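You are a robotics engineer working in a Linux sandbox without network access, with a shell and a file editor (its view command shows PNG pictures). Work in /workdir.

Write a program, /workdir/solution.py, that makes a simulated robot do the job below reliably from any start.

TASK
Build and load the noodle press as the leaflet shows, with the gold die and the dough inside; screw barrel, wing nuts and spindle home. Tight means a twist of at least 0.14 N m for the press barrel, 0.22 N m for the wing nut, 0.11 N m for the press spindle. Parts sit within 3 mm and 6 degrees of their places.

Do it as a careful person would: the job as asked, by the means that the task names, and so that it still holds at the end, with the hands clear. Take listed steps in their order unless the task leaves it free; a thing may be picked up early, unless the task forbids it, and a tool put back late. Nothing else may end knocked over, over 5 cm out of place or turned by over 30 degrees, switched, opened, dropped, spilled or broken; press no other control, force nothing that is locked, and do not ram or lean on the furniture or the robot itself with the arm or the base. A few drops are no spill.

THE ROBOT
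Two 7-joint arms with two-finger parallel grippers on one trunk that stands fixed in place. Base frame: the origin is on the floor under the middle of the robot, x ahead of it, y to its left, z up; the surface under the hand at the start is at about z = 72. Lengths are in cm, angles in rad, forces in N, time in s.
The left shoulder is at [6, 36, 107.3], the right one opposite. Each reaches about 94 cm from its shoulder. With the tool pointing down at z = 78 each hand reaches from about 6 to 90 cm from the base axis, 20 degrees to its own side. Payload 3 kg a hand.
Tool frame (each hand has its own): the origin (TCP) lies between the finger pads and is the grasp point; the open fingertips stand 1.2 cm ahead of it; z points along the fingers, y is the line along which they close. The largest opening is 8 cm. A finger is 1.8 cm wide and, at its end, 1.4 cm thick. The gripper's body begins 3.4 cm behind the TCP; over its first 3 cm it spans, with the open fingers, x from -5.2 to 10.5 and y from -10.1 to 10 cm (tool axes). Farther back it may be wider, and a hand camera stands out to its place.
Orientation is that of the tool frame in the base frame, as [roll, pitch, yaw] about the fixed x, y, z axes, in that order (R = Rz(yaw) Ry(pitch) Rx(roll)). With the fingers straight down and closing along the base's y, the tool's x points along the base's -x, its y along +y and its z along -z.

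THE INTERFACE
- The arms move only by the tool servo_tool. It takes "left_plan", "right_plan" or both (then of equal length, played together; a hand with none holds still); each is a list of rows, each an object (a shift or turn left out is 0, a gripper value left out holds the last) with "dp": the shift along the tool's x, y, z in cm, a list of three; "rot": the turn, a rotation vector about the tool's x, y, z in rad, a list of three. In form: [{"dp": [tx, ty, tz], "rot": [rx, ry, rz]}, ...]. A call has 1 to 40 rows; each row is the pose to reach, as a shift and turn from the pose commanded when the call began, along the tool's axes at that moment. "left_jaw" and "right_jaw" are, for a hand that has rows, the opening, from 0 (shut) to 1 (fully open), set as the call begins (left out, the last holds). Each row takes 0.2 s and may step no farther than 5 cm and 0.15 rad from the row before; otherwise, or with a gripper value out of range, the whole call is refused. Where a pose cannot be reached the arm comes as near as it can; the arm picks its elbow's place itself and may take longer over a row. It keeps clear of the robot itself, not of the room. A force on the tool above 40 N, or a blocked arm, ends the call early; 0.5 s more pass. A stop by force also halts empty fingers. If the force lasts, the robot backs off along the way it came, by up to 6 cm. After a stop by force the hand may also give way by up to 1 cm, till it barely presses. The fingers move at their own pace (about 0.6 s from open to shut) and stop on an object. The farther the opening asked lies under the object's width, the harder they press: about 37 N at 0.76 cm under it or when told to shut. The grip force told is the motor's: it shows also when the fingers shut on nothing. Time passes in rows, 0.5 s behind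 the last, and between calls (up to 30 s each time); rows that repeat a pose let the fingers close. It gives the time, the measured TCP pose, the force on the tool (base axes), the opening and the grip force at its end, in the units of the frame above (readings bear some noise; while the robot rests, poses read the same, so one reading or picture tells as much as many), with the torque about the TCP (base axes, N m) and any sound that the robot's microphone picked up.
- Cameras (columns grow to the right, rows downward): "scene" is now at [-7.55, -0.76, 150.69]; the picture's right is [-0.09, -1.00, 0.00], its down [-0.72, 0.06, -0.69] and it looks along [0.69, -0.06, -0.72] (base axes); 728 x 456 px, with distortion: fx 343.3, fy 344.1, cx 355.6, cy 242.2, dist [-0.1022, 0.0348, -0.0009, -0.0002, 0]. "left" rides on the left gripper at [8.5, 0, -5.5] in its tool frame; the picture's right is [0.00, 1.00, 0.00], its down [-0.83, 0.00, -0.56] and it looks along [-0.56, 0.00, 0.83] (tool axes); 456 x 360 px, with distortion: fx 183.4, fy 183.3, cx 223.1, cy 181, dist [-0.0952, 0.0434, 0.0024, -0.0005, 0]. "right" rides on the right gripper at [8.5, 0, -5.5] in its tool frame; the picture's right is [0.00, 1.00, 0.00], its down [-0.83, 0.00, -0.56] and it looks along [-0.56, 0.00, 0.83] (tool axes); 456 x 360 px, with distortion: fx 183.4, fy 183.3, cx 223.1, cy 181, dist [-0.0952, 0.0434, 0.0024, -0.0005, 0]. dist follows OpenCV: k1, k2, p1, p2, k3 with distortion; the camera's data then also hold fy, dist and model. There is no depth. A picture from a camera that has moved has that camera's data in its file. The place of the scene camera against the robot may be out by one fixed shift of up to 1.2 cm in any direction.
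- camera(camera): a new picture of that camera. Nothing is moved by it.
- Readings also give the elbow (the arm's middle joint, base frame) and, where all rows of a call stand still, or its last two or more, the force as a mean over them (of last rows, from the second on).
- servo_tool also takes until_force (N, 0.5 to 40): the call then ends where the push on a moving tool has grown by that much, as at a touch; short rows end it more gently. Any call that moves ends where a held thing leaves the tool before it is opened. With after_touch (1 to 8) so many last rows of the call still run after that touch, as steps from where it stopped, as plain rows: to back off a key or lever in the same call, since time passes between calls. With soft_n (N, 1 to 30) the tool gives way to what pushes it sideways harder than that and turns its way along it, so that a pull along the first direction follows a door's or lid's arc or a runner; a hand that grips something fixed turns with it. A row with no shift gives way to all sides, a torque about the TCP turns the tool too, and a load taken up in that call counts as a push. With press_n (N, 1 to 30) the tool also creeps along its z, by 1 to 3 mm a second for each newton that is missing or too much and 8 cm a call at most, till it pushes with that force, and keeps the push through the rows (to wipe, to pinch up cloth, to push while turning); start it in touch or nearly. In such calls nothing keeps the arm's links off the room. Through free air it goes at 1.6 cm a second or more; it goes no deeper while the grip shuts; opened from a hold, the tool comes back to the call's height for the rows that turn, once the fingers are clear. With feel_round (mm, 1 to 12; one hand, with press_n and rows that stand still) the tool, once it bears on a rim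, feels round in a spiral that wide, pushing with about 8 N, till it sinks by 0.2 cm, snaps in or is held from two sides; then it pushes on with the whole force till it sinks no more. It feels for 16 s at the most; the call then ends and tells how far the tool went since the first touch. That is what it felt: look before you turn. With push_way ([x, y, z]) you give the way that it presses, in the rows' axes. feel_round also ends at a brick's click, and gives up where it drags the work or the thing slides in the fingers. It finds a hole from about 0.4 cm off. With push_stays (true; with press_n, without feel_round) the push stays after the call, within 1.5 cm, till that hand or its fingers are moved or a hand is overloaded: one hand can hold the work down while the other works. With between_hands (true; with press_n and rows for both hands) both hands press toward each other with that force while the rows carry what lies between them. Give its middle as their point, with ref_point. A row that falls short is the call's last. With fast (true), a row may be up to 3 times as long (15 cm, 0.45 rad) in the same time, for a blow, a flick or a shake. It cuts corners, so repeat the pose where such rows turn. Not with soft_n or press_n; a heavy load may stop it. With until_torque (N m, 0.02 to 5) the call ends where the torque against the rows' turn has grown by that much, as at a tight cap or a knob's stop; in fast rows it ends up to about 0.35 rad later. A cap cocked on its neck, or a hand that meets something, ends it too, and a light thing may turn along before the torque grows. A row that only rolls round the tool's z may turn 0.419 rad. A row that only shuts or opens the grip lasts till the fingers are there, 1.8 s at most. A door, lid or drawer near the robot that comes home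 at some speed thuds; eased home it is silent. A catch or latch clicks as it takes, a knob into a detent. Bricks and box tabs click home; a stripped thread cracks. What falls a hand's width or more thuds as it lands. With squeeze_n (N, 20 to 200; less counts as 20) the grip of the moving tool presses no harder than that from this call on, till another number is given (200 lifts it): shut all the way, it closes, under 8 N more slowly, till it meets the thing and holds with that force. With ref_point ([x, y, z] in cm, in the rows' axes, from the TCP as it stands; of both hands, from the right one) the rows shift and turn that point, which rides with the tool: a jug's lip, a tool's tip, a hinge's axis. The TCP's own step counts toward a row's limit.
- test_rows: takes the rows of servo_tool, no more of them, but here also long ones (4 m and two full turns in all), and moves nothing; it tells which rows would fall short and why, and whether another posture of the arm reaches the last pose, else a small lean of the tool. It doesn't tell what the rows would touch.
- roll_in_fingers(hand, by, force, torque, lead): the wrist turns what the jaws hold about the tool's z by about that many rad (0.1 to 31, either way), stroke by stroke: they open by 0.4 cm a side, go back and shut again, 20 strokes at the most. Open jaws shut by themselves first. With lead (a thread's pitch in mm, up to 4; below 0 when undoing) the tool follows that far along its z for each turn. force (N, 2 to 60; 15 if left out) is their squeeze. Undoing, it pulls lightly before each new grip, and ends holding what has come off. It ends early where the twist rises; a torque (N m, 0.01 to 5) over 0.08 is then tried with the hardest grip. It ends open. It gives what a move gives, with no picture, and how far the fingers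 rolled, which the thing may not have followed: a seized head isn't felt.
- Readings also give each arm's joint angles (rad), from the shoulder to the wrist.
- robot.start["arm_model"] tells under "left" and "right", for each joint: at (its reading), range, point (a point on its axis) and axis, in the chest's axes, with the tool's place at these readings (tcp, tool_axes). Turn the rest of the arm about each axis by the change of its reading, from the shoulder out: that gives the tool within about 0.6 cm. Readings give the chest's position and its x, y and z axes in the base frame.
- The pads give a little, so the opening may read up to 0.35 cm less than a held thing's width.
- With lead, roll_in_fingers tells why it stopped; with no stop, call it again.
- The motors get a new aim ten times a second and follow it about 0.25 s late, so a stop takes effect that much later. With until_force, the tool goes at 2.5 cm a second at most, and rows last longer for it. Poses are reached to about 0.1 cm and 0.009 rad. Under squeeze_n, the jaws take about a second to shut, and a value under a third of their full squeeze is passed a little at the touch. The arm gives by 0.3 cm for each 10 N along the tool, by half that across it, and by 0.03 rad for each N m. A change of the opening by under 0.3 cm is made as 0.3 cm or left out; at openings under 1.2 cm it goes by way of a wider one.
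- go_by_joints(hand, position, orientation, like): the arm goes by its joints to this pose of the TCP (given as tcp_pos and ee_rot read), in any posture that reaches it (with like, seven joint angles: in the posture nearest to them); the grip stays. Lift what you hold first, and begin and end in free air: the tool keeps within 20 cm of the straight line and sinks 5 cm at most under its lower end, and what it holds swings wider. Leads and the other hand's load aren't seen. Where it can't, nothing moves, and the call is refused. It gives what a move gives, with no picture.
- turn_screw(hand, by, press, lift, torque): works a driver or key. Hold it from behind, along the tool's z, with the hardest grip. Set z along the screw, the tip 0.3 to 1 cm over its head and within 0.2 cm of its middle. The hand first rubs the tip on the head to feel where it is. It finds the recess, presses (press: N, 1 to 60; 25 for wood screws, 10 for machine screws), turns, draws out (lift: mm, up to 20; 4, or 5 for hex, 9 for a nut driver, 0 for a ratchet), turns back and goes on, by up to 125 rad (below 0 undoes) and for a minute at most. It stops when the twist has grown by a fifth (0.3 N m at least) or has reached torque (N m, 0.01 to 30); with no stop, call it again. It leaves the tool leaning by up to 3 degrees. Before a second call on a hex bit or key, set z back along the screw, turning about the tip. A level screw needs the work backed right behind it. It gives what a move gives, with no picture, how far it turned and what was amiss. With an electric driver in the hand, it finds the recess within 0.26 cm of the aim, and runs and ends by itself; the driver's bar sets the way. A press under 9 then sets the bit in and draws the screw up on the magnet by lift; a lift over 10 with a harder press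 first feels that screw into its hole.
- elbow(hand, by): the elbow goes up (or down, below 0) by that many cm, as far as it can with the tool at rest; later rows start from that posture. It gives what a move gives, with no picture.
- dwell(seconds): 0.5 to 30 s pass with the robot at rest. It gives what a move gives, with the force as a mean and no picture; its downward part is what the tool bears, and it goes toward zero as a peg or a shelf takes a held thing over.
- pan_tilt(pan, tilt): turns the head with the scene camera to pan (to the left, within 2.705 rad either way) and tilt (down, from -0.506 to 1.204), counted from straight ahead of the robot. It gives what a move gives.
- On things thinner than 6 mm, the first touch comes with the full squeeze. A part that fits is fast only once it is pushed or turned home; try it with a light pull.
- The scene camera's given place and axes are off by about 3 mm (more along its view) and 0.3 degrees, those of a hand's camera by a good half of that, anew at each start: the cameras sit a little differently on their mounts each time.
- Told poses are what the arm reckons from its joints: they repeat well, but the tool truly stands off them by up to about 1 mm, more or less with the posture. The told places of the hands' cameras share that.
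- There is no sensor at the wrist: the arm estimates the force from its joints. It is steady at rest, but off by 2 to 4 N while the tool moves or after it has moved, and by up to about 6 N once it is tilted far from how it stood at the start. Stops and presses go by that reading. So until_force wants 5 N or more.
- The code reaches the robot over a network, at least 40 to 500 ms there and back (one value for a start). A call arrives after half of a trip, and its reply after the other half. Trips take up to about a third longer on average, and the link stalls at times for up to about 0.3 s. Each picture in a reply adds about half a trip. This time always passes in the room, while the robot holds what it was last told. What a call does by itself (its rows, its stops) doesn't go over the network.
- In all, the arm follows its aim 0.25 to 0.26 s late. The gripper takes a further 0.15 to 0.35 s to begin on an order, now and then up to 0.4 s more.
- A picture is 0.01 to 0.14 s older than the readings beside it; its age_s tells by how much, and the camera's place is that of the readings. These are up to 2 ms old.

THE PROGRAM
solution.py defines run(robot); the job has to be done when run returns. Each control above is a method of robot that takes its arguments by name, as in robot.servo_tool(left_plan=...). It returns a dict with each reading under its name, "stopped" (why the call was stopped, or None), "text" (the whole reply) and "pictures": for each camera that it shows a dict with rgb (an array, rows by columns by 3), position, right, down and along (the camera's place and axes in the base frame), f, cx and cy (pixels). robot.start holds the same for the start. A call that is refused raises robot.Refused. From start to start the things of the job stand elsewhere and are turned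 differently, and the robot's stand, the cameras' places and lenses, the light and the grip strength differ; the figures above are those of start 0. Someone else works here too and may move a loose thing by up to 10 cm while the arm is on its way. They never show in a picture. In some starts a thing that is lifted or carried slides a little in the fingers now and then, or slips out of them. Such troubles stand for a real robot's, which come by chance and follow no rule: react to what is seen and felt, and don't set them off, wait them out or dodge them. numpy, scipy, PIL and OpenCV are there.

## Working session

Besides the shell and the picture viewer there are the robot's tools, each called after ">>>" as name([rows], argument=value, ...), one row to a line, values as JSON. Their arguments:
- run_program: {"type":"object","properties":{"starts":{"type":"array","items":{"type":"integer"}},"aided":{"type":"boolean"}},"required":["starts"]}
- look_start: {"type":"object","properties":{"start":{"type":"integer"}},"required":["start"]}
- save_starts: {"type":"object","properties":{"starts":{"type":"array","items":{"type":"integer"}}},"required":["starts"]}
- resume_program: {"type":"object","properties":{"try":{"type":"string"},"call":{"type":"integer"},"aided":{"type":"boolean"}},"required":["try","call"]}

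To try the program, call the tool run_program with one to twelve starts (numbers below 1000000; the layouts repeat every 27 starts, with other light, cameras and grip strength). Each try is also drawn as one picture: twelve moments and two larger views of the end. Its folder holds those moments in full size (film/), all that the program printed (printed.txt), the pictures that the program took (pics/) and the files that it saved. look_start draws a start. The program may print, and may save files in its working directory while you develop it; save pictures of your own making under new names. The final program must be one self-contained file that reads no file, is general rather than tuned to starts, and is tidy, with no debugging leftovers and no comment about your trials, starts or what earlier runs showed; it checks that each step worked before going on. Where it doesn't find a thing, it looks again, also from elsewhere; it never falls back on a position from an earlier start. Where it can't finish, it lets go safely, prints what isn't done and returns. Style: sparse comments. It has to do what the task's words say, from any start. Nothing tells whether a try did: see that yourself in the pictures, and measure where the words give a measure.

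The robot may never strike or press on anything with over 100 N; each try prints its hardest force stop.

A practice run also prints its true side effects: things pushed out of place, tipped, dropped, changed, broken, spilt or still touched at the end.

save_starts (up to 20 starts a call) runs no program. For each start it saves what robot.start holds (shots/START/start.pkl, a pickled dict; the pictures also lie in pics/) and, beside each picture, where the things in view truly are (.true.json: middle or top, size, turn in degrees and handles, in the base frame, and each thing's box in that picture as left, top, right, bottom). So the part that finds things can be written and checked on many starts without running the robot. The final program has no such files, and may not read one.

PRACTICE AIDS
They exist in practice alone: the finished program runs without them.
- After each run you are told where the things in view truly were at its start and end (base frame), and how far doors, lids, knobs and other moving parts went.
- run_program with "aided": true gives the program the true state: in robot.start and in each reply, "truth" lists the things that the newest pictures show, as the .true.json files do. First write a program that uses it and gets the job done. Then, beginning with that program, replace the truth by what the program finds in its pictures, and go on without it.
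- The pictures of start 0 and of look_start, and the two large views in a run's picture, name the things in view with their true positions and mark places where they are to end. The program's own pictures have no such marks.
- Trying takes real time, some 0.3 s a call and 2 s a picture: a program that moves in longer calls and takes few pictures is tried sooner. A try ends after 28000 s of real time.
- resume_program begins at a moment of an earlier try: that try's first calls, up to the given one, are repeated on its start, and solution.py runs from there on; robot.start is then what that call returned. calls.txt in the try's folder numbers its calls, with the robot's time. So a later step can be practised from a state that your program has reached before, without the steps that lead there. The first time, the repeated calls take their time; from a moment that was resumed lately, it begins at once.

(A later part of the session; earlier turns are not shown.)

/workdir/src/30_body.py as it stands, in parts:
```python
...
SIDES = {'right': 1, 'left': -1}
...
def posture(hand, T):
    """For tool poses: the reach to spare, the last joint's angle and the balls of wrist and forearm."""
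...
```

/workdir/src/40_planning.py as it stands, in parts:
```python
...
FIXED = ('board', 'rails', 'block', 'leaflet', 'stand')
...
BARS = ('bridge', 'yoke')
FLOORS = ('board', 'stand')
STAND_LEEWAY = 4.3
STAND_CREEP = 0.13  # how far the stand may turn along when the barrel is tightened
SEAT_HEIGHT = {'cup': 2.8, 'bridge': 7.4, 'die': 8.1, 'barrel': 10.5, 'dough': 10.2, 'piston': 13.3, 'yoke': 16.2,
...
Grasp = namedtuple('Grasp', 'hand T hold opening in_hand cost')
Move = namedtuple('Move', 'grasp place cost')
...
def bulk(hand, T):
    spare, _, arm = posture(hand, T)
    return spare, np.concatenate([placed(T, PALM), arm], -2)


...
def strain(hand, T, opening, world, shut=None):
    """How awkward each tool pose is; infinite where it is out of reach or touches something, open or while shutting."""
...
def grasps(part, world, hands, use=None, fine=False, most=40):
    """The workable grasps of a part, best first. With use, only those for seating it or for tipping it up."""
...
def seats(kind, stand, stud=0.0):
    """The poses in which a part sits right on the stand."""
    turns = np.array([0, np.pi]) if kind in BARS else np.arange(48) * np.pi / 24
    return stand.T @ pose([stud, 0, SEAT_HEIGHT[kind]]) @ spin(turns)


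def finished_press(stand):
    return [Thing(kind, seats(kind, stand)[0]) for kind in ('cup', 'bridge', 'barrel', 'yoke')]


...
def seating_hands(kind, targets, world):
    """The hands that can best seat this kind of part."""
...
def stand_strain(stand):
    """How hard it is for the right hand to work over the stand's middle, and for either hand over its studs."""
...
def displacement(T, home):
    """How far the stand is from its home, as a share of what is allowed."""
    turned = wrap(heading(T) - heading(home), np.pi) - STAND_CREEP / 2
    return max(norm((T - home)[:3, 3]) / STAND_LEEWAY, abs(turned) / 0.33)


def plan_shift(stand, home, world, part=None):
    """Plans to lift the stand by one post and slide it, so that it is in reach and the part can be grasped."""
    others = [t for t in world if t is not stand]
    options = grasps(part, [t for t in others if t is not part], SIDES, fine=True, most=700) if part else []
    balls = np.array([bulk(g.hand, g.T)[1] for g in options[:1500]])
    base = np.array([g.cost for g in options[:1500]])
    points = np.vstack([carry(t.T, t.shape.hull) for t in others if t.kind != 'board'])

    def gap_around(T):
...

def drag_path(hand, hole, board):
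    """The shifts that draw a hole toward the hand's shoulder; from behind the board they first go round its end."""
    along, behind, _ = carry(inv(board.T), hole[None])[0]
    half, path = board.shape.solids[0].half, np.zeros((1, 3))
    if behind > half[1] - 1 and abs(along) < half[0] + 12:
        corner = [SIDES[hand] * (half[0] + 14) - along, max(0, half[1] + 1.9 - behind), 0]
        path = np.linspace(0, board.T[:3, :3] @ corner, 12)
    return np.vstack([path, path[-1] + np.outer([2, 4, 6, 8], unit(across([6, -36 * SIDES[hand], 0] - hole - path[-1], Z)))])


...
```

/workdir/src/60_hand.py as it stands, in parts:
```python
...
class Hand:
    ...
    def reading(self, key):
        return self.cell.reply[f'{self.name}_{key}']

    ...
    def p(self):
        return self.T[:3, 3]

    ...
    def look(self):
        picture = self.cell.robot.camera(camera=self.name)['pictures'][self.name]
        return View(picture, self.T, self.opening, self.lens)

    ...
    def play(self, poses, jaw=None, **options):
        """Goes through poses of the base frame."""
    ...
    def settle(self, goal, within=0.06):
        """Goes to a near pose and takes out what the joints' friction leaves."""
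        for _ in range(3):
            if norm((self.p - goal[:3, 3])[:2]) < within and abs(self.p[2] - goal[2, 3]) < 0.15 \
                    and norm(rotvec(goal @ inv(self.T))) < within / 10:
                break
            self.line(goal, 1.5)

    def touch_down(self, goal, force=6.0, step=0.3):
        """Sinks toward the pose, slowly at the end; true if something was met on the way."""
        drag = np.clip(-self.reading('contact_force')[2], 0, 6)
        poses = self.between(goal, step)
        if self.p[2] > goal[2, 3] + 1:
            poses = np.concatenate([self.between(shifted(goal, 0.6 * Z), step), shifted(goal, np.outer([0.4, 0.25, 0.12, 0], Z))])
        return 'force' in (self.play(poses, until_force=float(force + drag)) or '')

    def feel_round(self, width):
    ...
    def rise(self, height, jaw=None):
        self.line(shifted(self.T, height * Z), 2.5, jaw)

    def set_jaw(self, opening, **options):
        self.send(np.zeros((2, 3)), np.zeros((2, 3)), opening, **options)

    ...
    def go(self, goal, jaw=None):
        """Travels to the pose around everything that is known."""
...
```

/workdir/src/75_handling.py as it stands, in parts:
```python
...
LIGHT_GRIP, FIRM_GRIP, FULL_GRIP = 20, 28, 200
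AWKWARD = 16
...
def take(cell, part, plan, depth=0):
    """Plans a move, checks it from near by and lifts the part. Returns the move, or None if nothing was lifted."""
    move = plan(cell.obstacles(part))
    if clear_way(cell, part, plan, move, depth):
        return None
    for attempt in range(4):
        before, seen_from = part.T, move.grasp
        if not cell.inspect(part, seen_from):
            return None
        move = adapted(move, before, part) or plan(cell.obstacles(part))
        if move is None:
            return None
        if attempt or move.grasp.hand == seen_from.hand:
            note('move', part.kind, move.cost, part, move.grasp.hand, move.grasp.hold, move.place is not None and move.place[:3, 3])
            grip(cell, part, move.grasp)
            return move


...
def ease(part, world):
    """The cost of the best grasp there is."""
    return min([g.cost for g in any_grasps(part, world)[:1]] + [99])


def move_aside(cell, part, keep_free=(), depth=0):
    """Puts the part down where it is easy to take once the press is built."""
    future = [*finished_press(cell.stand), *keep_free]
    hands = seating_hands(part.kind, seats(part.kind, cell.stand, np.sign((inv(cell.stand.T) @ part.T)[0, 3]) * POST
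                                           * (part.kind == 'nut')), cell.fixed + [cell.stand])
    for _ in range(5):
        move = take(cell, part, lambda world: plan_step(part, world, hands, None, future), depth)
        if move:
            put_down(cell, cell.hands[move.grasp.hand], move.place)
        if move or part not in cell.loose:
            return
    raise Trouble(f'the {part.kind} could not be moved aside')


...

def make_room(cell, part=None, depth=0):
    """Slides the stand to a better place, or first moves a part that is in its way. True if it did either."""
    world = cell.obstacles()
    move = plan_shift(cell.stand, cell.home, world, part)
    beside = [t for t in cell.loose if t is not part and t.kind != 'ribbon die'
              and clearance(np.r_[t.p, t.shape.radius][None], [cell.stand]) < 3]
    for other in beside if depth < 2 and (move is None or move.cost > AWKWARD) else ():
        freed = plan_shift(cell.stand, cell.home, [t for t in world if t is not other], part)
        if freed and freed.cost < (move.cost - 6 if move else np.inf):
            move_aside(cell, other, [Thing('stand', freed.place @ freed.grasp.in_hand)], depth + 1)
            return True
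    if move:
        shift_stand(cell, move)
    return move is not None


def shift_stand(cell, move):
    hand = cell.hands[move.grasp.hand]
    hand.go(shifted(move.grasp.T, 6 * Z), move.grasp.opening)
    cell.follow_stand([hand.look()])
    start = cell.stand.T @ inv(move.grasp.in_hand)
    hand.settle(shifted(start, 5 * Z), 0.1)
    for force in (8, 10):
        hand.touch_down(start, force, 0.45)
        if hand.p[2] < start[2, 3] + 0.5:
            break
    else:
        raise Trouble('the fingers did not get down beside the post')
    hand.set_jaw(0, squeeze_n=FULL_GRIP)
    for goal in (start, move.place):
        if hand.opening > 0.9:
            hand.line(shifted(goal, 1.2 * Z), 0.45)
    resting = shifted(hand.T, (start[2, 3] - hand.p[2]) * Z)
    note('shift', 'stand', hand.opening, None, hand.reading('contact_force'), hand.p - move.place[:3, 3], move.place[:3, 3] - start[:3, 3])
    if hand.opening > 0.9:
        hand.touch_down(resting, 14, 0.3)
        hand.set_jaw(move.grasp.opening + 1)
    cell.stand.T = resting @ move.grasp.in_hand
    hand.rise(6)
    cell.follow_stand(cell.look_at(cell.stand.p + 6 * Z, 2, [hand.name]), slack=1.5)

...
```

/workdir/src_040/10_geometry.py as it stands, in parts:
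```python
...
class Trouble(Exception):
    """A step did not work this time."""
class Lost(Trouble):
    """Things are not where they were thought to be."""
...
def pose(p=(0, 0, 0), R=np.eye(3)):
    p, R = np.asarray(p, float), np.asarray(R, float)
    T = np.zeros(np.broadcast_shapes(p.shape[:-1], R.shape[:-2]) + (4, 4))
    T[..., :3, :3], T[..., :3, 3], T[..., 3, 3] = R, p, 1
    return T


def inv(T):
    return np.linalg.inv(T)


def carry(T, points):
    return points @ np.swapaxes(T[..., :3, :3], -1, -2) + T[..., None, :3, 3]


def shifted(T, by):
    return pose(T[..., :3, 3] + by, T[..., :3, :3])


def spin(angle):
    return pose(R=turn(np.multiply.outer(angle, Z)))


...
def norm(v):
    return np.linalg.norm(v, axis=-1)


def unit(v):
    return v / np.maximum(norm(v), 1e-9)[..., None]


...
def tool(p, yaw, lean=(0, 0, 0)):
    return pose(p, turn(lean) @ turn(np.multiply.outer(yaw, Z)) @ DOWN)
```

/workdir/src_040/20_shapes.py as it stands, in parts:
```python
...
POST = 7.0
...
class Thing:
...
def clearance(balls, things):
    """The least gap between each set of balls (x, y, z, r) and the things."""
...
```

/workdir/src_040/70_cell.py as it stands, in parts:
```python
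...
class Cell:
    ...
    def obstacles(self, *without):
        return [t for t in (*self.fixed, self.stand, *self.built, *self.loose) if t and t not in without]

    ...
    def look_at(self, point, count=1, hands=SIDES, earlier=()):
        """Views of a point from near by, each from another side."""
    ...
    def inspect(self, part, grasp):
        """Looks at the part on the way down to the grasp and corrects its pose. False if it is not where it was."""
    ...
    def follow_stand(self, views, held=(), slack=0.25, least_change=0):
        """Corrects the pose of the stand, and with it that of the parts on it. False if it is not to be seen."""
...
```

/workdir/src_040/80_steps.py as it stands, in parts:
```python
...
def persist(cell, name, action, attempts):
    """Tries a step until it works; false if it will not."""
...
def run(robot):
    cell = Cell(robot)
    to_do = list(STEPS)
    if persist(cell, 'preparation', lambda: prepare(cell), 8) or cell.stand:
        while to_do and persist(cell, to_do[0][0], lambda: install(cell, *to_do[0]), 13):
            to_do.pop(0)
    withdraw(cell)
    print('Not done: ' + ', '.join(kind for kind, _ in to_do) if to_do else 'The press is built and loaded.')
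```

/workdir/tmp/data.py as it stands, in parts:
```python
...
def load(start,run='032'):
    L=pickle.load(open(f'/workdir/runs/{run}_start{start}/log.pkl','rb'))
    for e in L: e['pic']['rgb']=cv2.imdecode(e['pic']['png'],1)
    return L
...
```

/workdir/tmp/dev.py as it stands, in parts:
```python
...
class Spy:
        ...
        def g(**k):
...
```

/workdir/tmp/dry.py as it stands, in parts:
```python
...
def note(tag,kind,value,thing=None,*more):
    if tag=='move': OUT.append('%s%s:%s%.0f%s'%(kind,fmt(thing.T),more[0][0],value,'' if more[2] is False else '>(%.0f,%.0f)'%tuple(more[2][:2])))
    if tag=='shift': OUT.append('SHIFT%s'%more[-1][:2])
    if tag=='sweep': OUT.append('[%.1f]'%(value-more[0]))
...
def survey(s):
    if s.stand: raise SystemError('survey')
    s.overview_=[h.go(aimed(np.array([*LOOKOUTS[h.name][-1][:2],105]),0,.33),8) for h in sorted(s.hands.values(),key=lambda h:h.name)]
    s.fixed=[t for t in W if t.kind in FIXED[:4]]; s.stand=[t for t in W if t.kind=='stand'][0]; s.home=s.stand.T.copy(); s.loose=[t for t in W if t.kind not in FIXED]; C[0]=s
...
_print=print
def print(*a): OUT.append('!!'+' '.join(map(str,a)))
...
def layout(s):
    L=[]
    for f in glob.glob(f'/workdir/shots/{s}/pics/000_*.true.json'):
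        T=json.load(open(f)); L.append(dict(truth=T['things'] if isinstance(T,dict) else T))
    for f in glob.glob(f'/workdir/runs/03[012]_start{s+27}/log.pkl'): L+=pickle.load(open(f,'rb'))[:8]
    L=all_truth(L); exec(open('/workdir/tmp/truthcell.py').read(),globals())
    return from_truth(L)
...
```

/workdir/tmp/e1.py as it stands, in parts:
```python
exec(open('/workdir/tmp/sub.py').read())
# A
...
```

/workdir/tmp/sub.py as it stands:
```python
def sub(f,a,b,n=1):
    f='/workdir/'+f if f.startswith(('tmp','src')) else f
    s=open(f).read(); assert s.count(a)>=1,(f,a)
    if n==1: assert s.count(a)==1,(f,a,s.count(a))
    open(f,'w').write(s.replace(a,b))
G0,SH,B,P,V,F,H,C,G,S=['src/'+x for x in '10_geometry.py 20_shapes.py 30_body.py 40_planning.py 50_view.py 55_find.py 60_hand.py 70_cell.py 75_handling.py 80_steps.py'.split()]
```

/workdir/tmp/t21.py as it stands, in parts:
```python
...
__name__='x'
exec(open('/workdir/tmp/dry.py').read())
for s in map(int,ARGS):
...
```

```bash
cd /workdir && grep -h -A1 " shift " runs/040_start*/log.txt | cut -c1-170 | head -50
```

```text
  72 #27 v8 shift stand 1.25 [1.8, 2.6, -6.9] [ 0.05  0.24 -0.01] [-0.1  -2.17  0.  ]
   > ['right hand out of reach, approached as far as the arm can: row 1']
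--
  68 #27 v8 shift stand 1.28 [-0.5, -6.6, -4.8] [ 0.06 -0.31  0.32] [-2.05  0.94  0.  ]
   > ['right hand out of reach, approached as far as the arm can: row 1']
--
  94 #41 v10 shift stand 1.28 [-5.2, -10.7, 2.1] [ 0.24 -0.75  0.9 ] [-2.12 -2.08  0.  ]
   > ['right hand out of reach, approached as far as the arm can: row 1']
--
  72 #27 v8 shift stand 1.27 [0.8, 1.7, 3.0] [0.05 0.26 0.05] [-2.06 -2.1   0.  ]
   > ['right hand out of reach, approached as far as the arm can: row 1']
--
  67 #27 v8 shift stand 1.28 [-4.3, -8.0, -4.3] [ 0.19 -0.54  0.59] [-0.07 -4.04  0.  ]
   > ['right hand out of reach, approached as far as the arm can: row 1']
--
 127 #62 v14 shift stand 1.32 [1.7, 4.5, -5.4] [0.17 0.53 0.74] [-0.04  0.99  0.  ]
 135 #68 v16 stand stand 0.65 [ 77.45 -10.87  72.63] t0 y-85.1 ERR [0.05 0.03] t0 y-85 678.06
--
  67 #26 v8 shift stand 1.26 [-4.7, 7.0, 15.0] [-0.04  0.57  0.07] [-2.03 -4.06  0.  ]
   > ['right hand out of reach, approached as far as the arm can: row 1']
--
  95 #41 v11 shift stand 1.28 [1.4, -1.9, -13.5] [ 0.12 -0.28  0.15] [-2.01  5.99 -0.  ]
 103 #47 v13 stand stand 0.65 [75.38 -5.67 72.75] t0 y-98.2 ERR [ 0.08 -0.07] t0 y-98 692.84
--
  63 #26 v8 shift stand 1.27 [-3.0, 7.4, 14.2] [-0.1   0.75  0.08] [-2.12 -4.05  0.  ]
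   > ['right hand out of reach, approached as far as the arm can: row 1']
--
  90 #41 v11 shift stand 0.00 [-10.8, -1.0, 28.9] [0.27 0.4  1.61] [ 0.04 -1.91  0.  ]
  97 #47 v13 stand stand 0.64 [ 77.23 -13.93  72.7 ] t0 y-99.1 ERR [0.03 0.07] t0 y-99 672.73
--
 114 #55 v14 shift stand 1.29 [2.8, 6.7, -4.0] [0.09 0.53 0.61] [-2.    0.05  0.  ]
 121 #61 v16 stand stand 0.63 [ 76.33 -12.81  72.64] t0 y-91.1 ERR [ 0.03 -0.01] t0 y-91 674.36
--
 251 #118 v30 shift stand 1.27 [4.8, 6.8, -3.0] [0.15 0.54 0.82] [ 0.03  1.06 -0.  ]
 258 #124 v32 stand stand 0.65 [ 76.59 -10.57  72.72] t0 y-91.0 ERR [-0.01  0.03] t0 y-91 677.65
--
  79 #27 v8 shift stand 1.27 [-1.9, 11.7, -0.2] [0.16 0.37 0.45] [ 0.07 -3.05  0.  ]
  89 #33 v10 stand stand 0.59 [77.59 -0.08 72.64] t0 y-90.5 ERR [-0.01  0.02] t0 y-91 732.27
--
 148 #55 v13 shift stand 1.27 [-1.5, 8.5, -1.4] [ 0.16  0.48 -0.  ] [ 0.03 -2.04  0.  ]
   > ['left hand out of reach, approached as far as the arm can: row 1']
--
 185 #71 v16 shift stand 1.27 [-3.9, -3.4, -5.9] [ 0.16 -0.38  0.47] [-1.99 -0.03  0.  ]
 194 #77 v18 stand stand 0.64 [76.72 -2.28 72.58] t0 y-93.8 ERR [-0.08  0.02] t0 y-93 690.85
```

```bash
cd /workdir && grep -l " shift " runs/040_start*/log.txt | tr '\n' ' '; python3 - <<'EOF'
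import pickle,numpy as np
np.set_printoptions(precision=2,suppress=True,linewidth=200)
for s,a,b in ((22,36,44),(26,22,30),(7,21,29)):
    R=pickle.load(open(f'/workdir/runs/040_start{s}/readings.pkl','rb'))
    for r in R:
        if a<=r['call']<=b and r.get('hand'): print(s,r['call'],r['hand'],r['opts'],np.array(r['tcp_pos']),np.array(r['ee_rot']),np.array(r['contact_force']),np.array(r['ft_torque']),r['opening'],np.array(r['joint angles']),(r['stopped'] or '')[:40])
EOF
```

```text
runs/040_start16/log.txt runs/040_start19/log.txt runs/040_start22/log.txt runs/040_start24/log.txt runs/040_start26/log.txt runs/040_start5/log.txt runs/040_start7/log.txt runs/040_start8/log.txt 22 36 right {'right_plan': 1} [77.63 -4.82 92.76] [-3.14 -0.   -1.83] [-0.4  1.3  0.5] [-0.04  0.1   0.09] 3.18 [ 0.31  0.95  0.18  0.98 -0.17  1.22 -0.84] 
22 37 right {'until_force': 8.0, 'right_plan': 14} [77.56 -4.83 87.78] [-3.14  0.01 -1.83] [-0.8  0.4  2.3] [ 0.08 -0.09 -0.12] 3.18 [ 0.3   1.    0.18  1.02 -0.17  1.13 -0.84] 
22 38 right {'squeeze_n': 200, 'right_plan': 2, 'right_jaw': 0.0} [77.52 -4.81 87.79] [ 3.14  0.01 -1.83] [-2.2  0.7  2.6] [ 0.1   0.05 -0.05] 1.28 [ 0.3   1.    0.18  1.02 -0.17  1.13 -0.84] 
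22 39 right {'right_plan': 4} [77.65 -4.84 88.48] [-3.14 -0.01 -1.83] [ -1.4   2.8 -11.4] [-0.2  -0.38  0.  ] 1.29 [ 0.31  1.    0.18  1.   -0.17  1.15 -0.83] 
22 40 right {'right_plan': 7} [75.36 -6.95 89.43] [-3.14  0.01 -1.94] [  0.    4.1 -13.1] [0.07 0.09 0.09] 1.28 [ 0.28  0.84  0.17  1.26 -0.14  1.04 -0.74] 
22 41 right {'right_plan': 6} [75.7  -7.69 88.7 ] [-3.14  0.   -1.94] [ -5.2 -10.7   2.1] [-0.21  0.01  0.28] 1.28 [ 0.27  0.85  0.17  1.26 -0.15  1.03 -0.74] 
22 42 right {'right_plan': 2, 'right_jaw': 0.525} [75.73 -7.67 88.84] [-3.13  0.01 -1.94] [-1.   1.1  2. ] [ 0.04 -0.2   0.08] 4.18 [ 0.27  0.85  0.17  1.26 -0.15  1.03 -0.74] 
22 43 right {'right_plan': 3} [75.48 -7.01 93.84] [ 3.14  0.   -1.94] [-1.5  1.2 -0.4] [-0.09  0.01 -0.09] 4.18 [ 0.27  0.8   0.18  1.23 -0.14  1.13 -0.74] 
22 44 right {'right_plan': 6, 'right_jaw': 1.0} [75.52 -1.1  85.52] [-3.14  0.21 -2.09] [-1.   0.6  1.1] [-0.01 -0.13 -0.09] 7.97 [ 0.29  0.91  0.21  1.31 -0.06  0.76 -0.61] 
26 22 right {'right_plan': 1} [ 77.55 -15.    92.74] [ 3.14  0.   -2.09] [ 0.7 -1.2  0.6] [0.   0.06 0.06] 3.17 [ 0.14  0.79  0.21  1.28 -0.16  1.09 -0.69] 
26 23 right {'until_force': 8.0, 'right_plan': 14} [ 77.54 -15.08  87.9 ] [-3.14 -0.01 -2.09] [ 1.3 -1.6  1.5] [0.14 0.22 0.1 ] 3.17 [ 0.14  0.85  0.2   1.3  -0.18  1.01 -0.68] 
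26 24 right {'squeeze_n': 200, 'right_plan': 2, 'right_jaw': 0.0} [ 77.51 -15.06  87.9 ] [ 3.14 -0.01 -2.08] [-1.8 -0.7  1.3] [0.18 0.09 0.09] 1.28 [ 0.14  0.85  0.2   1.3  -0.18  1.02 -0.68] 
26 25 right {'right_plan': 3} [ 77.5  -14.82  88.28] [-3.13 -0.01 -2.1 ] [ -0.3   1.2 -14.6] [-0.13 -0.14  0.07] 1.3 [ 0.15  0.84  0.2   1.31 -0.18  1.01 -0.67] 
26 26 right {'right_plan': 9} [ 77.62 -19.19  89.6 ] [-3.13  0.01 -2.09] [  0.    0.1 -13.4] [-0.24 -0.12  0.16] 1.32 [ 0.08  0.78  0.2   1.38 -0.17  0.98 -0.73] 
26 27 right {'right_plan': 6} [ 77.65 -19.56  88.39] [-3.13  0.01 -2.09] [-4.3 -8.  -4.3] [-0.04 -0.27  0.2 ] 1.28 [ 0.08  0.79  0.2   1.39 -0.17  0.96 -0.74] 
26 28 right {'right_plan': 2, 'right_jaw': 0.525} [ 77.66 -19.44  88.52] [-3.13  0.01 -2.09] [-0.3 -0.2  0.4] [-0.08  0.13  0.07] 4.18 [ 0.08  0.79  0.19  1.39 -0.17  0.96 -0.73] 
26 29 right {'right_plan': 3} [ 77.57 -19.12  93.86] [ 3.14  0.   -2.09] [-0.9 -1.5  0.9] [-0.02  0.06  0.11] 4.18 [ 0.08  0.73  0.21  1.35 -0.15  1.08 -0.74] 
26 30 right {'right_plan': 4, 'right_jaw': 1.0} [ 77.52 -12.    85.51] [ 3.14  0.   -2.09] [ 0.2 -1.2  1.4] [-0.03  0.08  0.24] 7.96 [ 0.19  0.92  0.2   1.24 -0.18  1.   -0.64] 
7 21 right {'right_plan': 1} [77.51 -1.06 92.82] [-3.14  0.   -1.83] [ 0.1 -1.6  2.5] [ 0.37  0.18 -0.03] 3.19 [ 0.34  1.07  0.27  0.78 -0.24  1.31 -0.78] 
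7 22 right {'until_force': 8.0, 'right_plan': 14} [77.49 -0.95 87.84] [-3.14  0.   -1.83] [ 3.4 -1.5  1.8] [ 0.27  0.12 -0.14] 3.19 [ 0.34  1.12  0.26  0.82 -0.24  1.23 -0.78] 
7 23 right {'squeeze_n': 200, 'right_plan': 2, 'right_jaw': 0.0} [77.51 -0.96 87.85] [-3.14  0.   -1.83] [ 3.9 -1.2  1.8] [ 0.29  0.11 -0.02] 1.27 [ 0.34  1.12  0.26  0.82 -0.24  1.23 -0.78] 
7 24 right {'right_plan': 3} [77.51 -1.14 88.21] [ 3.13 -0.01 -1.84] [  1.5  -3.4 -13.6] [ 0.24  0.11 -0.03] 1.29 [ 0.34  1.12  0.26  0.8  -0.24  1.25 -0.78] 
7 25 right {'right_plan': 10} [75.43 -3.71 90.99] [-3.13  0.02 -1.67] [ 7.7 17.5  9.5] [0.53 0.64 0.03] 1.27 [ 0.24  0.89  0.3   1.17 -0.25  1.1  -0.93] 
7 26 right {'right_plan': 11} [75.3  -4.29 87.88] [-3.14  0.01 -1.68] [-3.   7.4 14.2] [ 0.07  0.41 -0.01] 1.27 [ 0.24  0.92  0.29  1.19 -0.26  1.05 -0.92] 
7 27 right {'right_plan': 2, 'right_jaw': 0.525} [75.31 -4.29 87.88] [-3.14  0.01 -1.68] [2.3 1.1 0.9] [ 0.11  0.06 -0.02] 4.17 [ 0.24  0.92  0.29  1.19 -0.26  1.06 -0.92] 
7 28 right {'right_plan': 3} [75.34 -4.89 92.54] [-3.14  0.   -1.68] [ 2.5 -1.  -0.1] [ 0.51  0.27 -0.01] 4.17 [ 0.23  0.86  0.3   1.18 -0.25  1.14 -0.93] 
7 29 right {'right_plan': 3, 'right_jaw': 1.0} [ 76.47 -11.9   85.59] [-3.14  0.01 -1.83] [ 1.3  0.4 -0.3] [0.02 0.1  0.22] 7.97 [ 0.15  0.88  0.25  1.32 -0.23  0.96 -0.87] 
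```

```bash
cd /workdir && grep -h "stop:" runs/040_start*/log.txt | cut -c1-110 | sed 's/[0-9.-]\+/N/g' | sort | uniq -c | sort -rn | head; cat > tmp/e2.py <<'EOF'
exec(open('/workdir/tmp/sub.py').read())
s=open('/workdir/'+P).read()
a=s.index('def plan_shift'); b=s.index('def drag_path')
s=s[:a]+'''def slides(stand, end, steps):
    """The stand's poses while one post is lifted and drawn along each step; its other end trails on the board."""
    post, trail = carry(stand.T, np.array([[end * POST, 0, 0], [-end * PLATE[0], 0, 0]]))
    poses = []
    for share in np.arange(1, 25) / 24:
        ahead = unit(post + share * steps - trail)
        trail = post + share * steps - (POST + PLATE[0]) * ahead
        poses.append(pose(trail + PLATE[0] * ahead) @ spin(np.arctan2(end * ahead[:, 1], end * ahead[:, 0])))
    return np.stack(poses, 1)


def plan_shift(stand, home, world, part, may_clear):
    """Plans to slide the stand so that it is in reach and the part can be grasped. Also tells what lies in its way."""
    board = next(t for t in world if t.kind == 'board')
    others = [t for t in world if t not in (stand, board)]
    lasting = [t for t in others if t is part or t.kind in (*FIXED, 'ribbon die') or not may_clear]
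    options = grasps(part, [board] + [t for t in lasting if t is not part], SIDES, fine=True, most=700) if part else []
    balls, base = np.array([bulk(g.hand, g.T)[1] for g in options]), np.array([g.cost for g in options])

    def gaps(poses):
        return np.array([(np.abs(carry(inv(poses), carry(t.T, t.shape.hull))[..., :2]) - PLATE).max(-1).min() for t in others])

    def misplacement(T):
        astray = displacement(T, home) - 1
        return stand_strain(Thing('stand', T)) + (astray > 0) * (6 if part else 30 + 30 * astray)

    def hindrance(T):
        gap = clearance(balls, [Thing('stand', T)]) if options else np.zeros(0)
        return np.min(base + 10 * (1.8 - gap).clip(0) + 40 * (1 - gap).clip(0), initial=99) if part else 0

    best, least, least_gaps = None, misplacement(stand.T) + hindrance(stand.T) - 3, np.minimum(0.6, gaps(stand.T) - 0.1)
    steps = np.array([(x, y, 0) for x in range(-16, 17, 2) for y in range(-26, 27) if y % 2 == 0 or abs(x) + abs(y) < 10], float)
    for end in (-1, 1):
        T = tool(carry(stand.T, np.array([[end * POST, 0, 15.2]]))[0], np.arange(24) * np.pi / 12)
        costs, hand = min(((strain(hand, T, 3.2, others) + np.abs(posture(hand, T)[1] + 0.8) * 0.3, hand) for hand in SIDES),
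                          key=lambda g: g[0].min())
        grasp = Grasp(hand, T[costs.argmin()], None, 3.2, inv(T[costs.argmin()]) @ stand.T, 0)
        pulls = steps[end * steps @ stand.T[:3, 0] > -1]
        efforts = np.minimum(np.abs(pulls) @ [1.2, 0.4, 0], 4 + 0.2 * norm(pulls))
        for effort, way in sorted(zip(efforts, slides(stand, end, pulls)), key=lambda w: w[0]) if np.isfinite(costs.min()) else ():
            corners = carry(inv(board.T) @ way[-1], stand.shape.solids[0].corners)[:, :2]
            if (np.abs(corners) > board.shape.solids[0].half[:2] + 1).any() or posture(hand, way @ inv(grasp.in_hand))[0].min() < 0.3:
                continue
            cost = effort + misplacement(way[-1])
            in_the_way = list(itertools.compress(others, gaps(way[2::3]) < least_gaps)) if cost < least else []
            cost += sum(np.inf if t in lasting else 5 + 3 * (t.kind in BARS) for t in in_the_way)
            cost += hindrance(way[-1]) if cost + min(base, default=0) < least else np.inf
            if cost < least:
                best, least = (Move(grasp, way, cost), in_the_way), cost
    return best


'''+s[b:]
s=s.replace("STAND_LEEWAY = 4.3\n","PLATE = np.array([10, 5.5])\nSTAND_LEEWAY = 4.3\n")
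open('/workdir/'+P,'w').write(s)

s=open('/workdir/'+G).read()
a=s.index('def make_room'); 
s=s[:a]+'''def make_room(cell, part=None, depth=0):
    """Slides the stand to a better place, or first moves a part that is in its way. True if it did either."""
    move, in_the_way = plan_shift(cell.stand, cell.home, cell.obstacles(), part, depth < 2) or (None, [])
    if in_the_way:
        move_aside(cell, in_the_way[0], [Thing('stand', T) for T in move.place[5::6]], depth + 1)
    elif move:
        shift_stand(cell, move)
    return move is not None


def shift_stand(cell, move):
    grasp = move.grasp
    hand = cell.hands[grasp.hand]
    hand.go(shifted(grasp.T, 6 * Z), grasp.opening)
    cell.follow_stand([hand.look()])
    start = cell.stand.T @ inv(grasp.in_hand)
    hand.settle(shifted(start, 5 * Z), 0.1)
    for force in (8, 10):
        hand.touch_down(start, force, 0.45)
        if hand.p[2] < start[2, 3] + 0.5:
            break
    else:
        raise Trouble('the fingers did not get down beside the post')
    hand.set_jaw(0, squeeze_n=FULL_GRIP)
    way, lifts = start @ inv(grasp.T) @ move.place @ inv(grasp.in_hand), np.outer([0.4, 0.8, 1.2, 1.6, 1.9], Z)
    if hand.opening > 0.9:
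        hand.play(np.concatenate([shifted(start, lifts), shifted(way, lifts[-1]), shifted(way[-1], lifts[-1] - lifts)]))
    note('shift', 'stand', hand.opening, None, hand.reading('contact_force'), hand.p - way[-1, :3, 3], way[-1, :3, 3] - start[:3, 3])
    cell.stand.T = start @ inv(grasp.T) @ move.place[norm(way[:, :2, 3] - hand.p[:2]).argmin()]
    if hand.opening > 0.5:
        hand.set_jaw(grasp.opening + 1)
    hand.rise(6)
    if not cell.follow_stand(cell.look_at(cell.stand.p + 6 * Z, 2, [hand.name]), slack=1.5):
        raise Lost('the stand is not where it was slid')


def is_astray(cell):
    return displacement(cell.stand.T, cell.home) > 1.07


def shut_in(cell, part):
    """Whether the part would be hard to take once the press is built."""
    stand = Thing('stand', cell.home) if is_astray(cell) else cell.stand
    if part.kind == 'ribbon die' or clearance(np.r_[part.p, part.shape.radius + 10][None], [stand]) >= 3:
        return False
    press = finished_press(stand) * (part.kind not in ('cup', 'bridge'))
    return ease(part, [*cell.fixed, stand, *press]) > max(AWKWARD - 4, ease(part, cell.fixed) + 6)


def prepare(cell, fetching):
    """Fetches the parts that the built press would shut in, and brings the stand into reach of the hands."""
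    if not cell.stand:
        cell.survey()
    for _ in range(16):
        part = next((t for t in cell.loose if fetching and shut_in(cell, t)), None)
        if part:
            move_aside(cell, part)
        elif stand_strain(cell.stand) < 3 and not is_astray(cell) or not make_room(cell):
            return


'''
s=s.replace('''    future = [*finished_press(cell.stand), *keep_free]
''','''    stand = Thing('stand', cell.home) if is_astray(cell) else cell.stand
    future = [stand, *finished_press(stand), *keep_free]
''').replace('''seats(part.kind, cell.stand, np.sign((inv(cell.stand.T) @ part.T)[0, 3]) * POST
                                           * (part.kind == 'nut')), cell.fixed + [cell.stand])
    for _ in range(5):''','''seats(part.kind, stand, stud), cell.fixed + [stand])
    for _ in range(9):''').replace('''    hands = seating_hands(part.kind, seats(part.kind, stand, stud)''','''    stud = np.sign((inv(stand.T) @ part.T)[0, 3]) * POST * (part.kind == 'nut')
    hands = seating_hands(part.kind, seats(part.kind, stand, stud)''')
s=s.replace('''        if not cell.inspect(part, seen_from):
            return None
''','''        part.tried_grasps.append(seen_from.T)  # stays on the list if the arm is stopped on its way there
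        is_there = cell.inspect(part, seen_from)
        part.tried_grasps.pop()
        if not is_there:
            return None
''')
open('/workdir/'+G,'w').write(s)
sub(H,'''        return 'force' in (self.play(poses, until_force=float(force + drag)) or '')
''','''        stopped = self.play(poses, until_force=float(force + drag)) or ''
        if 'blocked' in stopped:
            raise Trouble('the arm was blocked')
        return 'force' in stopped
''')
sub(S,'''    if persist(cell, 'preparation', lambda: prepare(cell), 8) or cell.stand:
''','''    if any(persist(cell, 'preparation', lambda: prepare(cell, fetching), 8) for fetching in (True, False)):
''')
EOF
python3 tmp/e2.py; export OMP_NUM_THREADS=1 OPENBLAS_NUM_THREADS=1; (python3 tmp/dry.py 7 4 2 0 > tmp/p1.txt 2>&1 &  python3 tmp/dry.py 24 1 5 11 > tmp/p2.txt 2>&1; wait); cat tmp/p1.txt tmp/p2.txt | cut -c1-420
```

```text
     14    > stop: stopped in row N (right hand): the torque grew by the amount asked; the commanded pose is now the 
     13    > stop: stopped in row N (right hand): it sank and bears again, or is held from two sides; the commanded po
      8    > stop: stopped in row N (right hand): the held thing left the tool; the commanded pose is now the measured
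      8    > stop: stopped in row N (right hand): the arm was blocked (hand on something outside); the commanded pose 
      7    > stop: stopped in row N (left hand): the torque grew by the amount asked; the commanded pose is now the m
      6    > stop: stopped in row N (right hand): the torque grew by the amount asked; the commanded pose is now the m
      4    > stop: stopped in row N (left hand): the held thing left the tool; the commanded pose is now the measured
      3    > stop: stopped in row N (right hand): the held thing left the tool; the commanded pose is now the measure
      2    > stop: stopped in row N (right hand): the force on the tool passed its limit at N N (the readings are fro
      2    > stop: stopped in row N (right hand): the arm was blocked; the commanded pose is now the measured one
7 y0 -8 off [-4.2 -0.2] -10deg 835s cpu 32s yoke(65,4):r4>(71,-28) SHIFT[-14.  -0.] nut(90,-9):r45>(63,9) reach-0.6 SHIFT[ 2. -1.] SHIFT[ 6. -3.] SHIFT[-0.  4.] cup(64,-41):r3>(64,-22) cup(64,-22):r1 bridge(82,14):l0 die(63,-4):r1 barrel(85,-24):r6 [2.3] dough(58,-31):r0 piston(57,-20):r2>(63,-22) piston(63,-22):r2 yoke(71,-28):r0 nut(63,9):r15>(63,10) nut(63,11):r0 [5.2] nut(56,8):r3>(63,8) nut(63,8):r12>(63,8) nut(
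4 y0 -8 off [-3.  -2.5] -7deg 888s cpu 78s SHIFT[ 2. -4.] barrel(89,-12):r13>(67,-24) dough(73,-32):r2>(62,-37) barrel(67,-24):r4>(63,-21) SHIFT[ -8. -12.] nut(87,-4):r23>(61,21) SHIFT[-0. 14.] cup(71,-41):r1>(71,-33) cup(71,-33):r1 yoke(66,5):r4>(74,-30) bridge(82,14):l16>(67,8) bridge(67,8):r0 die(62,0):r1 barrel(63,-21):r2 [2.3] dough(62,-37):r0 piston(57,-26):r1>(62,-27) piston(62,-27):r2 yoke(74,-30):r0 nut(60,-
2 y0 -3 off [-1.3 -4. ] 6deg 773s cpu 45s SHIFT[ 0. -8.] nut(87,-9):r19>(64,-25) SHIFT[-2.  4.] spindle(91,-16):r15>(82,-29) cup(85,-35):r6 bridge(64,15):r4 die(64,14):r1 barrel(74,-32):r2 [2.2] dough(57,-30):r2>(62,-32) dough(62,-32):r0 piston(57,-16):r1>(63,-16) piston(63,-16):r2 yoke(80,18):l4>(68,9) yoke(68,9):r0 nut(63,-1):l15>(63,-2) nut(63,-2):r0 [5.3] nut(64,-25):l21>(63,-25) nut(63,-25):r0 [5.2] spindle(82,-
0 y0 2 off [-1.2 -2. ] -6deg 786s cpu 23s die(87,12):l13>(64,-8) SHIFT[-2. -2.] cup(61,2):r1 bridge(82,24):l0 die(64,-8):r1 barrel(66,-31):r1>(66,-23) barrel(66,-23):r2 [2.2] dough(86,-14):r4>(72,-21) dough(72,-21):r0 piston(75,-12):r3>(75,-17) piston(75,-17):r2 yoke(73,24):l0 nut(65,14):r14>(64,15) nut(64,15):l0 [5.3] nut(56,16):r7>(62,16) nut(62,17):r12>(63,16) nut(63,17):r0 [5.2] spindle(88,-30):r10>(67,-23) spind
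24 y0 -8 off [-3.5  0.8] -6deg 823s cpu 36s nut(62,-16):r5>(62,-30) SHIFT[-12.  -0.] nut(86,-8):r18>(61,-2) dough(61,-8):r2>(64,4) SHIFT[0. 5.] SHIFT[ 2. -2.] SHIFT[ 4. -1.] cup(65,-39):r1 bridge(82,14):l0 die(70,11):l5>(62,-20) die(62,-20):r1 barrel(73,-26):r2 [2.2] dough(64,4):r0 piston(71,-40):r2 yoke(63,11):r0 nut(60,-2):r14>(61,-2) nut(62,-2):r0 [5.3] nut(62,-30):r15>(63,-30) nut(63,-30):r0 [5.3] spindle(82,-43)
1 y0 -3 off [-1.3 -4. ] 6deg 828s cpu 27s SHIFT[ 0. -8.] nut(89,6):l25>(63,2) SHIFT[-2.  4.] cup(59,-30):r1 bridge(82,18):l9>(64,-20) bridge(64,-20):r0 die(67,6):r1 barrel(87,-36):r4>(66,-25) barrel(66,-25):r2 [2.2] dough(56,-14):r0 piston(59,-8):r2 yoke(64,18):l3>(68,9) yoke(68,9):r0 nut(68,-8):l9>(64,-12) nut(64,-12):l14>(64,-12) nut(64,-12):r0 [5.3] nut(63,1):l14>(63,2) nut(63,1):r0 [5.2] spindle(72,-33):r1>(64,-2
5 y0 -8 off [-2.8 -3.1] -9deg 821s cpu 37s SHIFT[-10.  -0.] cup(89,-13):r13>(72,-36) SHIFT[ 6. -3.] cup(72,-36):r1 bridge(82,14):l20>(62,-26) bridge(62,-24):r0 die(87,14):l8>(63,-18) die(63,-18):r1 barrel(60,-1):r2 [2.3] dough(61,-11):r0 piston(69,-24):r7 yoke(63,10):r4>(68,-30) yoke(68,-30):r0 nut(67,-0):r18>(64,1) nut(64,1):l15>(64,1) nut(64,1):r0 [5.3] nut(76,15):l7>(63,10) nut(63,9):r15>(63,8) nut(63,8):r0 [5.3] 
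11 y0 -3 off [-3.6 -1.1] -3deg 791s cpu 39s SHIFT[-12.  -4.] die(87,4):l11>(63,4) SHIFT[0. 6.] SHIFT[ 6. -2.] cup(71,-30):r1 bridge(82,18):l0 die(63,4):r1 barrel(89,-15):r14>(74,-31) barrel(74,-31):r2 [2.2] dough(58,-23):r0 piston(76,-21):r2 yoke(73,18):l0 nut(69,11):r24>(66,12) nut(67,12):r0 [5.3] nut(82,-20):r15>(62,-32) nut(62,-32):r16>(63,-33) nut(63,-32):r0 [5.3] spindle(69,-23):r8>(71,-25) spindle(70,-23):r4>(8
```

```bash
cd /workdir && cat > tmp/t22.py <<'EOF'
import sys
sys.argv,ARGS=sys.argv[:1],sys.argv[1:]
__name__='x'
exec(open('/workdir/tmp/dry.py').read())
import inspect as I
src=open('/workdir/src/40_planning.py').read(); a=src.index('def plan_shift'); b=src.index('def drag_path')
exec(src[a:b].replace("            if cost < least:\n","            if np.isfinite(cost): ALL.append((round(cost),end,(way[-1]@inv(grasp.in_hand)-grasp.T)[:2,3],[t.kind for t in in_the_way],round(hindrance(way[-1]))))\n            if cost < 0:\n"))
for s in map(int,ARGS):
    W=layout(s); stand=[t for t in W if t.kind=='stand'][0]; ALL=[]
    part=max([t for t in W if t.kind=='nut'],key=lambda t:t.p[0])
    plan_shift(stand,stand.T,W,part,True)
    _print(s)
    ALL.sort(key=lambda a:a[0])
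    for a in ALL[:8]+[a for a in ALL[8:] if a[4]<20][:6]: _print('   ',*a)
EOF
python3 tmp/t22.py 7 4 24
```

```text
7
    58 1 [-14.  -0.] ['yoke'] 37
    60 1 [-14. -20.] ['cup', 'dough'] 35
    69 1 [ -6. -20.] ['spindle'] 50
    72 1 [-12. -20.] ['cup'] 52
    75 1 [ 0. -6.] ['barrel'] 62
    76 1 [ 2. -3.] [] 73
    76 1 [ 2. -4.] ['barrel'] 67
    77 1 [ 0. -5.] ['barrel'] 64
4
    27 1 [ -4. -16.] ['dough'] 9
    27 1 [ -6. -16.] ['dough'] 9
    28 1 [ -8. -16.] ['dough'] 10
    28 1 [ -6. -18.] ['dough'] 9
    28 1 [ -8. -18.] ['dough'] 9
    28 1 [-10. -18.] ['dough'] 9
    28 1 [-12. -18.] ['dough'] 9
    28 1 [-14. -18.] ['dough'] 9
    29 1 [ -4. -14.] ['dough'] 11
    29 1 [-10. -16.] ['dough'] 10
    29 1 [-12. -16.] ['dough'] 10
    29 1 [-14. -16.] ['dough'] 10
    29 1 [-14. -20.] ['dough'] 9
    32 1 [ -6. -14.] ['dough'] 14
24
    28 -1 [-14.   4.] [] 15
    28 1 [-12.  -0.] ['nut'] 11
    28 1 [-14.  -2.] ['nut'] 10
    31 1 [-12.  -2.] ['nut'] 14
    33 1 [-14.  -0.] ['dough', 'nut'] 10
    33 1 [-14.  -4.] ['nut'] 15
    35 1 [ -6. -18.] ['barrel'] 16
    35 1 [ -8. -18.] ['barrel'] 17
    37 1 [ -4. -16.] ['barrel'] 18
    38 1 [ -6. -16.] ['barrel'] 19
    38 1 [-14. -16.] ['barrel'] 19
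    40 1 [-14. -20.] ['cup', 'barrel'] 15
    41 1 [-10. -18.] ['piston', 'barrel'] 17
    41 1 [-12. -18.] ['cup', 'barrel'] 17
```

```bash
cd /workdir && python3 - <<'EOF'
exec(open('/workdir/tmp/sub.py').read())
sub(P,"board.shape.solids[0].half[:2] + 1).any()","board.shape.solids[0].half[:2] + [5, 1]).any()")
sub(P,"range(-26, 27) if y % 2 == 0 or abs(x) + abs(y) < 10]","range(-28, 29) if y % 2 == 0 or abs(x) + abs(y) < 10]")
sub(P,"(astray > 0) * (6 if part else 30 + 30 * astray)","((astray > 0) * 6 if part else 3 * astray + (astray > 0) * 30 * (1 + astray))")
EOF
python3 tmp/t22.py 7; python3 tmp/dry.py 7 | cut -c1-400
```

```text
7
    31 1 [-14. -24.] ['cup'] 11
    36 1 [ -6. -24.] ['cup', 'spindle'] 11
    36 1 [-12. -24.] ['cup', 'spindle'] 11
    37 1 [ -8. -24.] ['cup', 'spindle'] 12
    37 1 [-10. -24.] ['cup', 'spindle'] 12
    39 1 [-14. -22.] ['cup', 'dough'] 14
    41 1 [-12. -22.] ['cup', 'spindle'] 16
    42 1 [ -6. -22.] ['cup', 'spindle'] 18
    43 1 [-10. -22.] ['cup', 'spindle'] 19
    44 1 [ -8. -22.] ['cup', 'spindle'] 19
7 y0 -8 off [-1.6 -2.5] -15deg 816s cpu 49s cup(64,-41):r4>(63,-12) SHIFT[-14. -24.] nut(90,-9):r23>(73,-3) nut(73,-2):l9>(61,21) SHIFT[ 8. 22.] SHIFT[2. 0.] cup(63,-12):r1 bridge(82,14):l17>(63,-15) bridge(63,-15):r0 die(63,-4):r1 barrel(85,-24):r6 [2.2] dough(58,-31):r0 piston(57,-20):r1>(63,-24) piston(63,-24):r2 yoke(65,4):r0 nut(56,8):r3>(63,8) nut(63,8):r12>(63,7) nut(63,8):r0 [5.3] nut(60,2
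```

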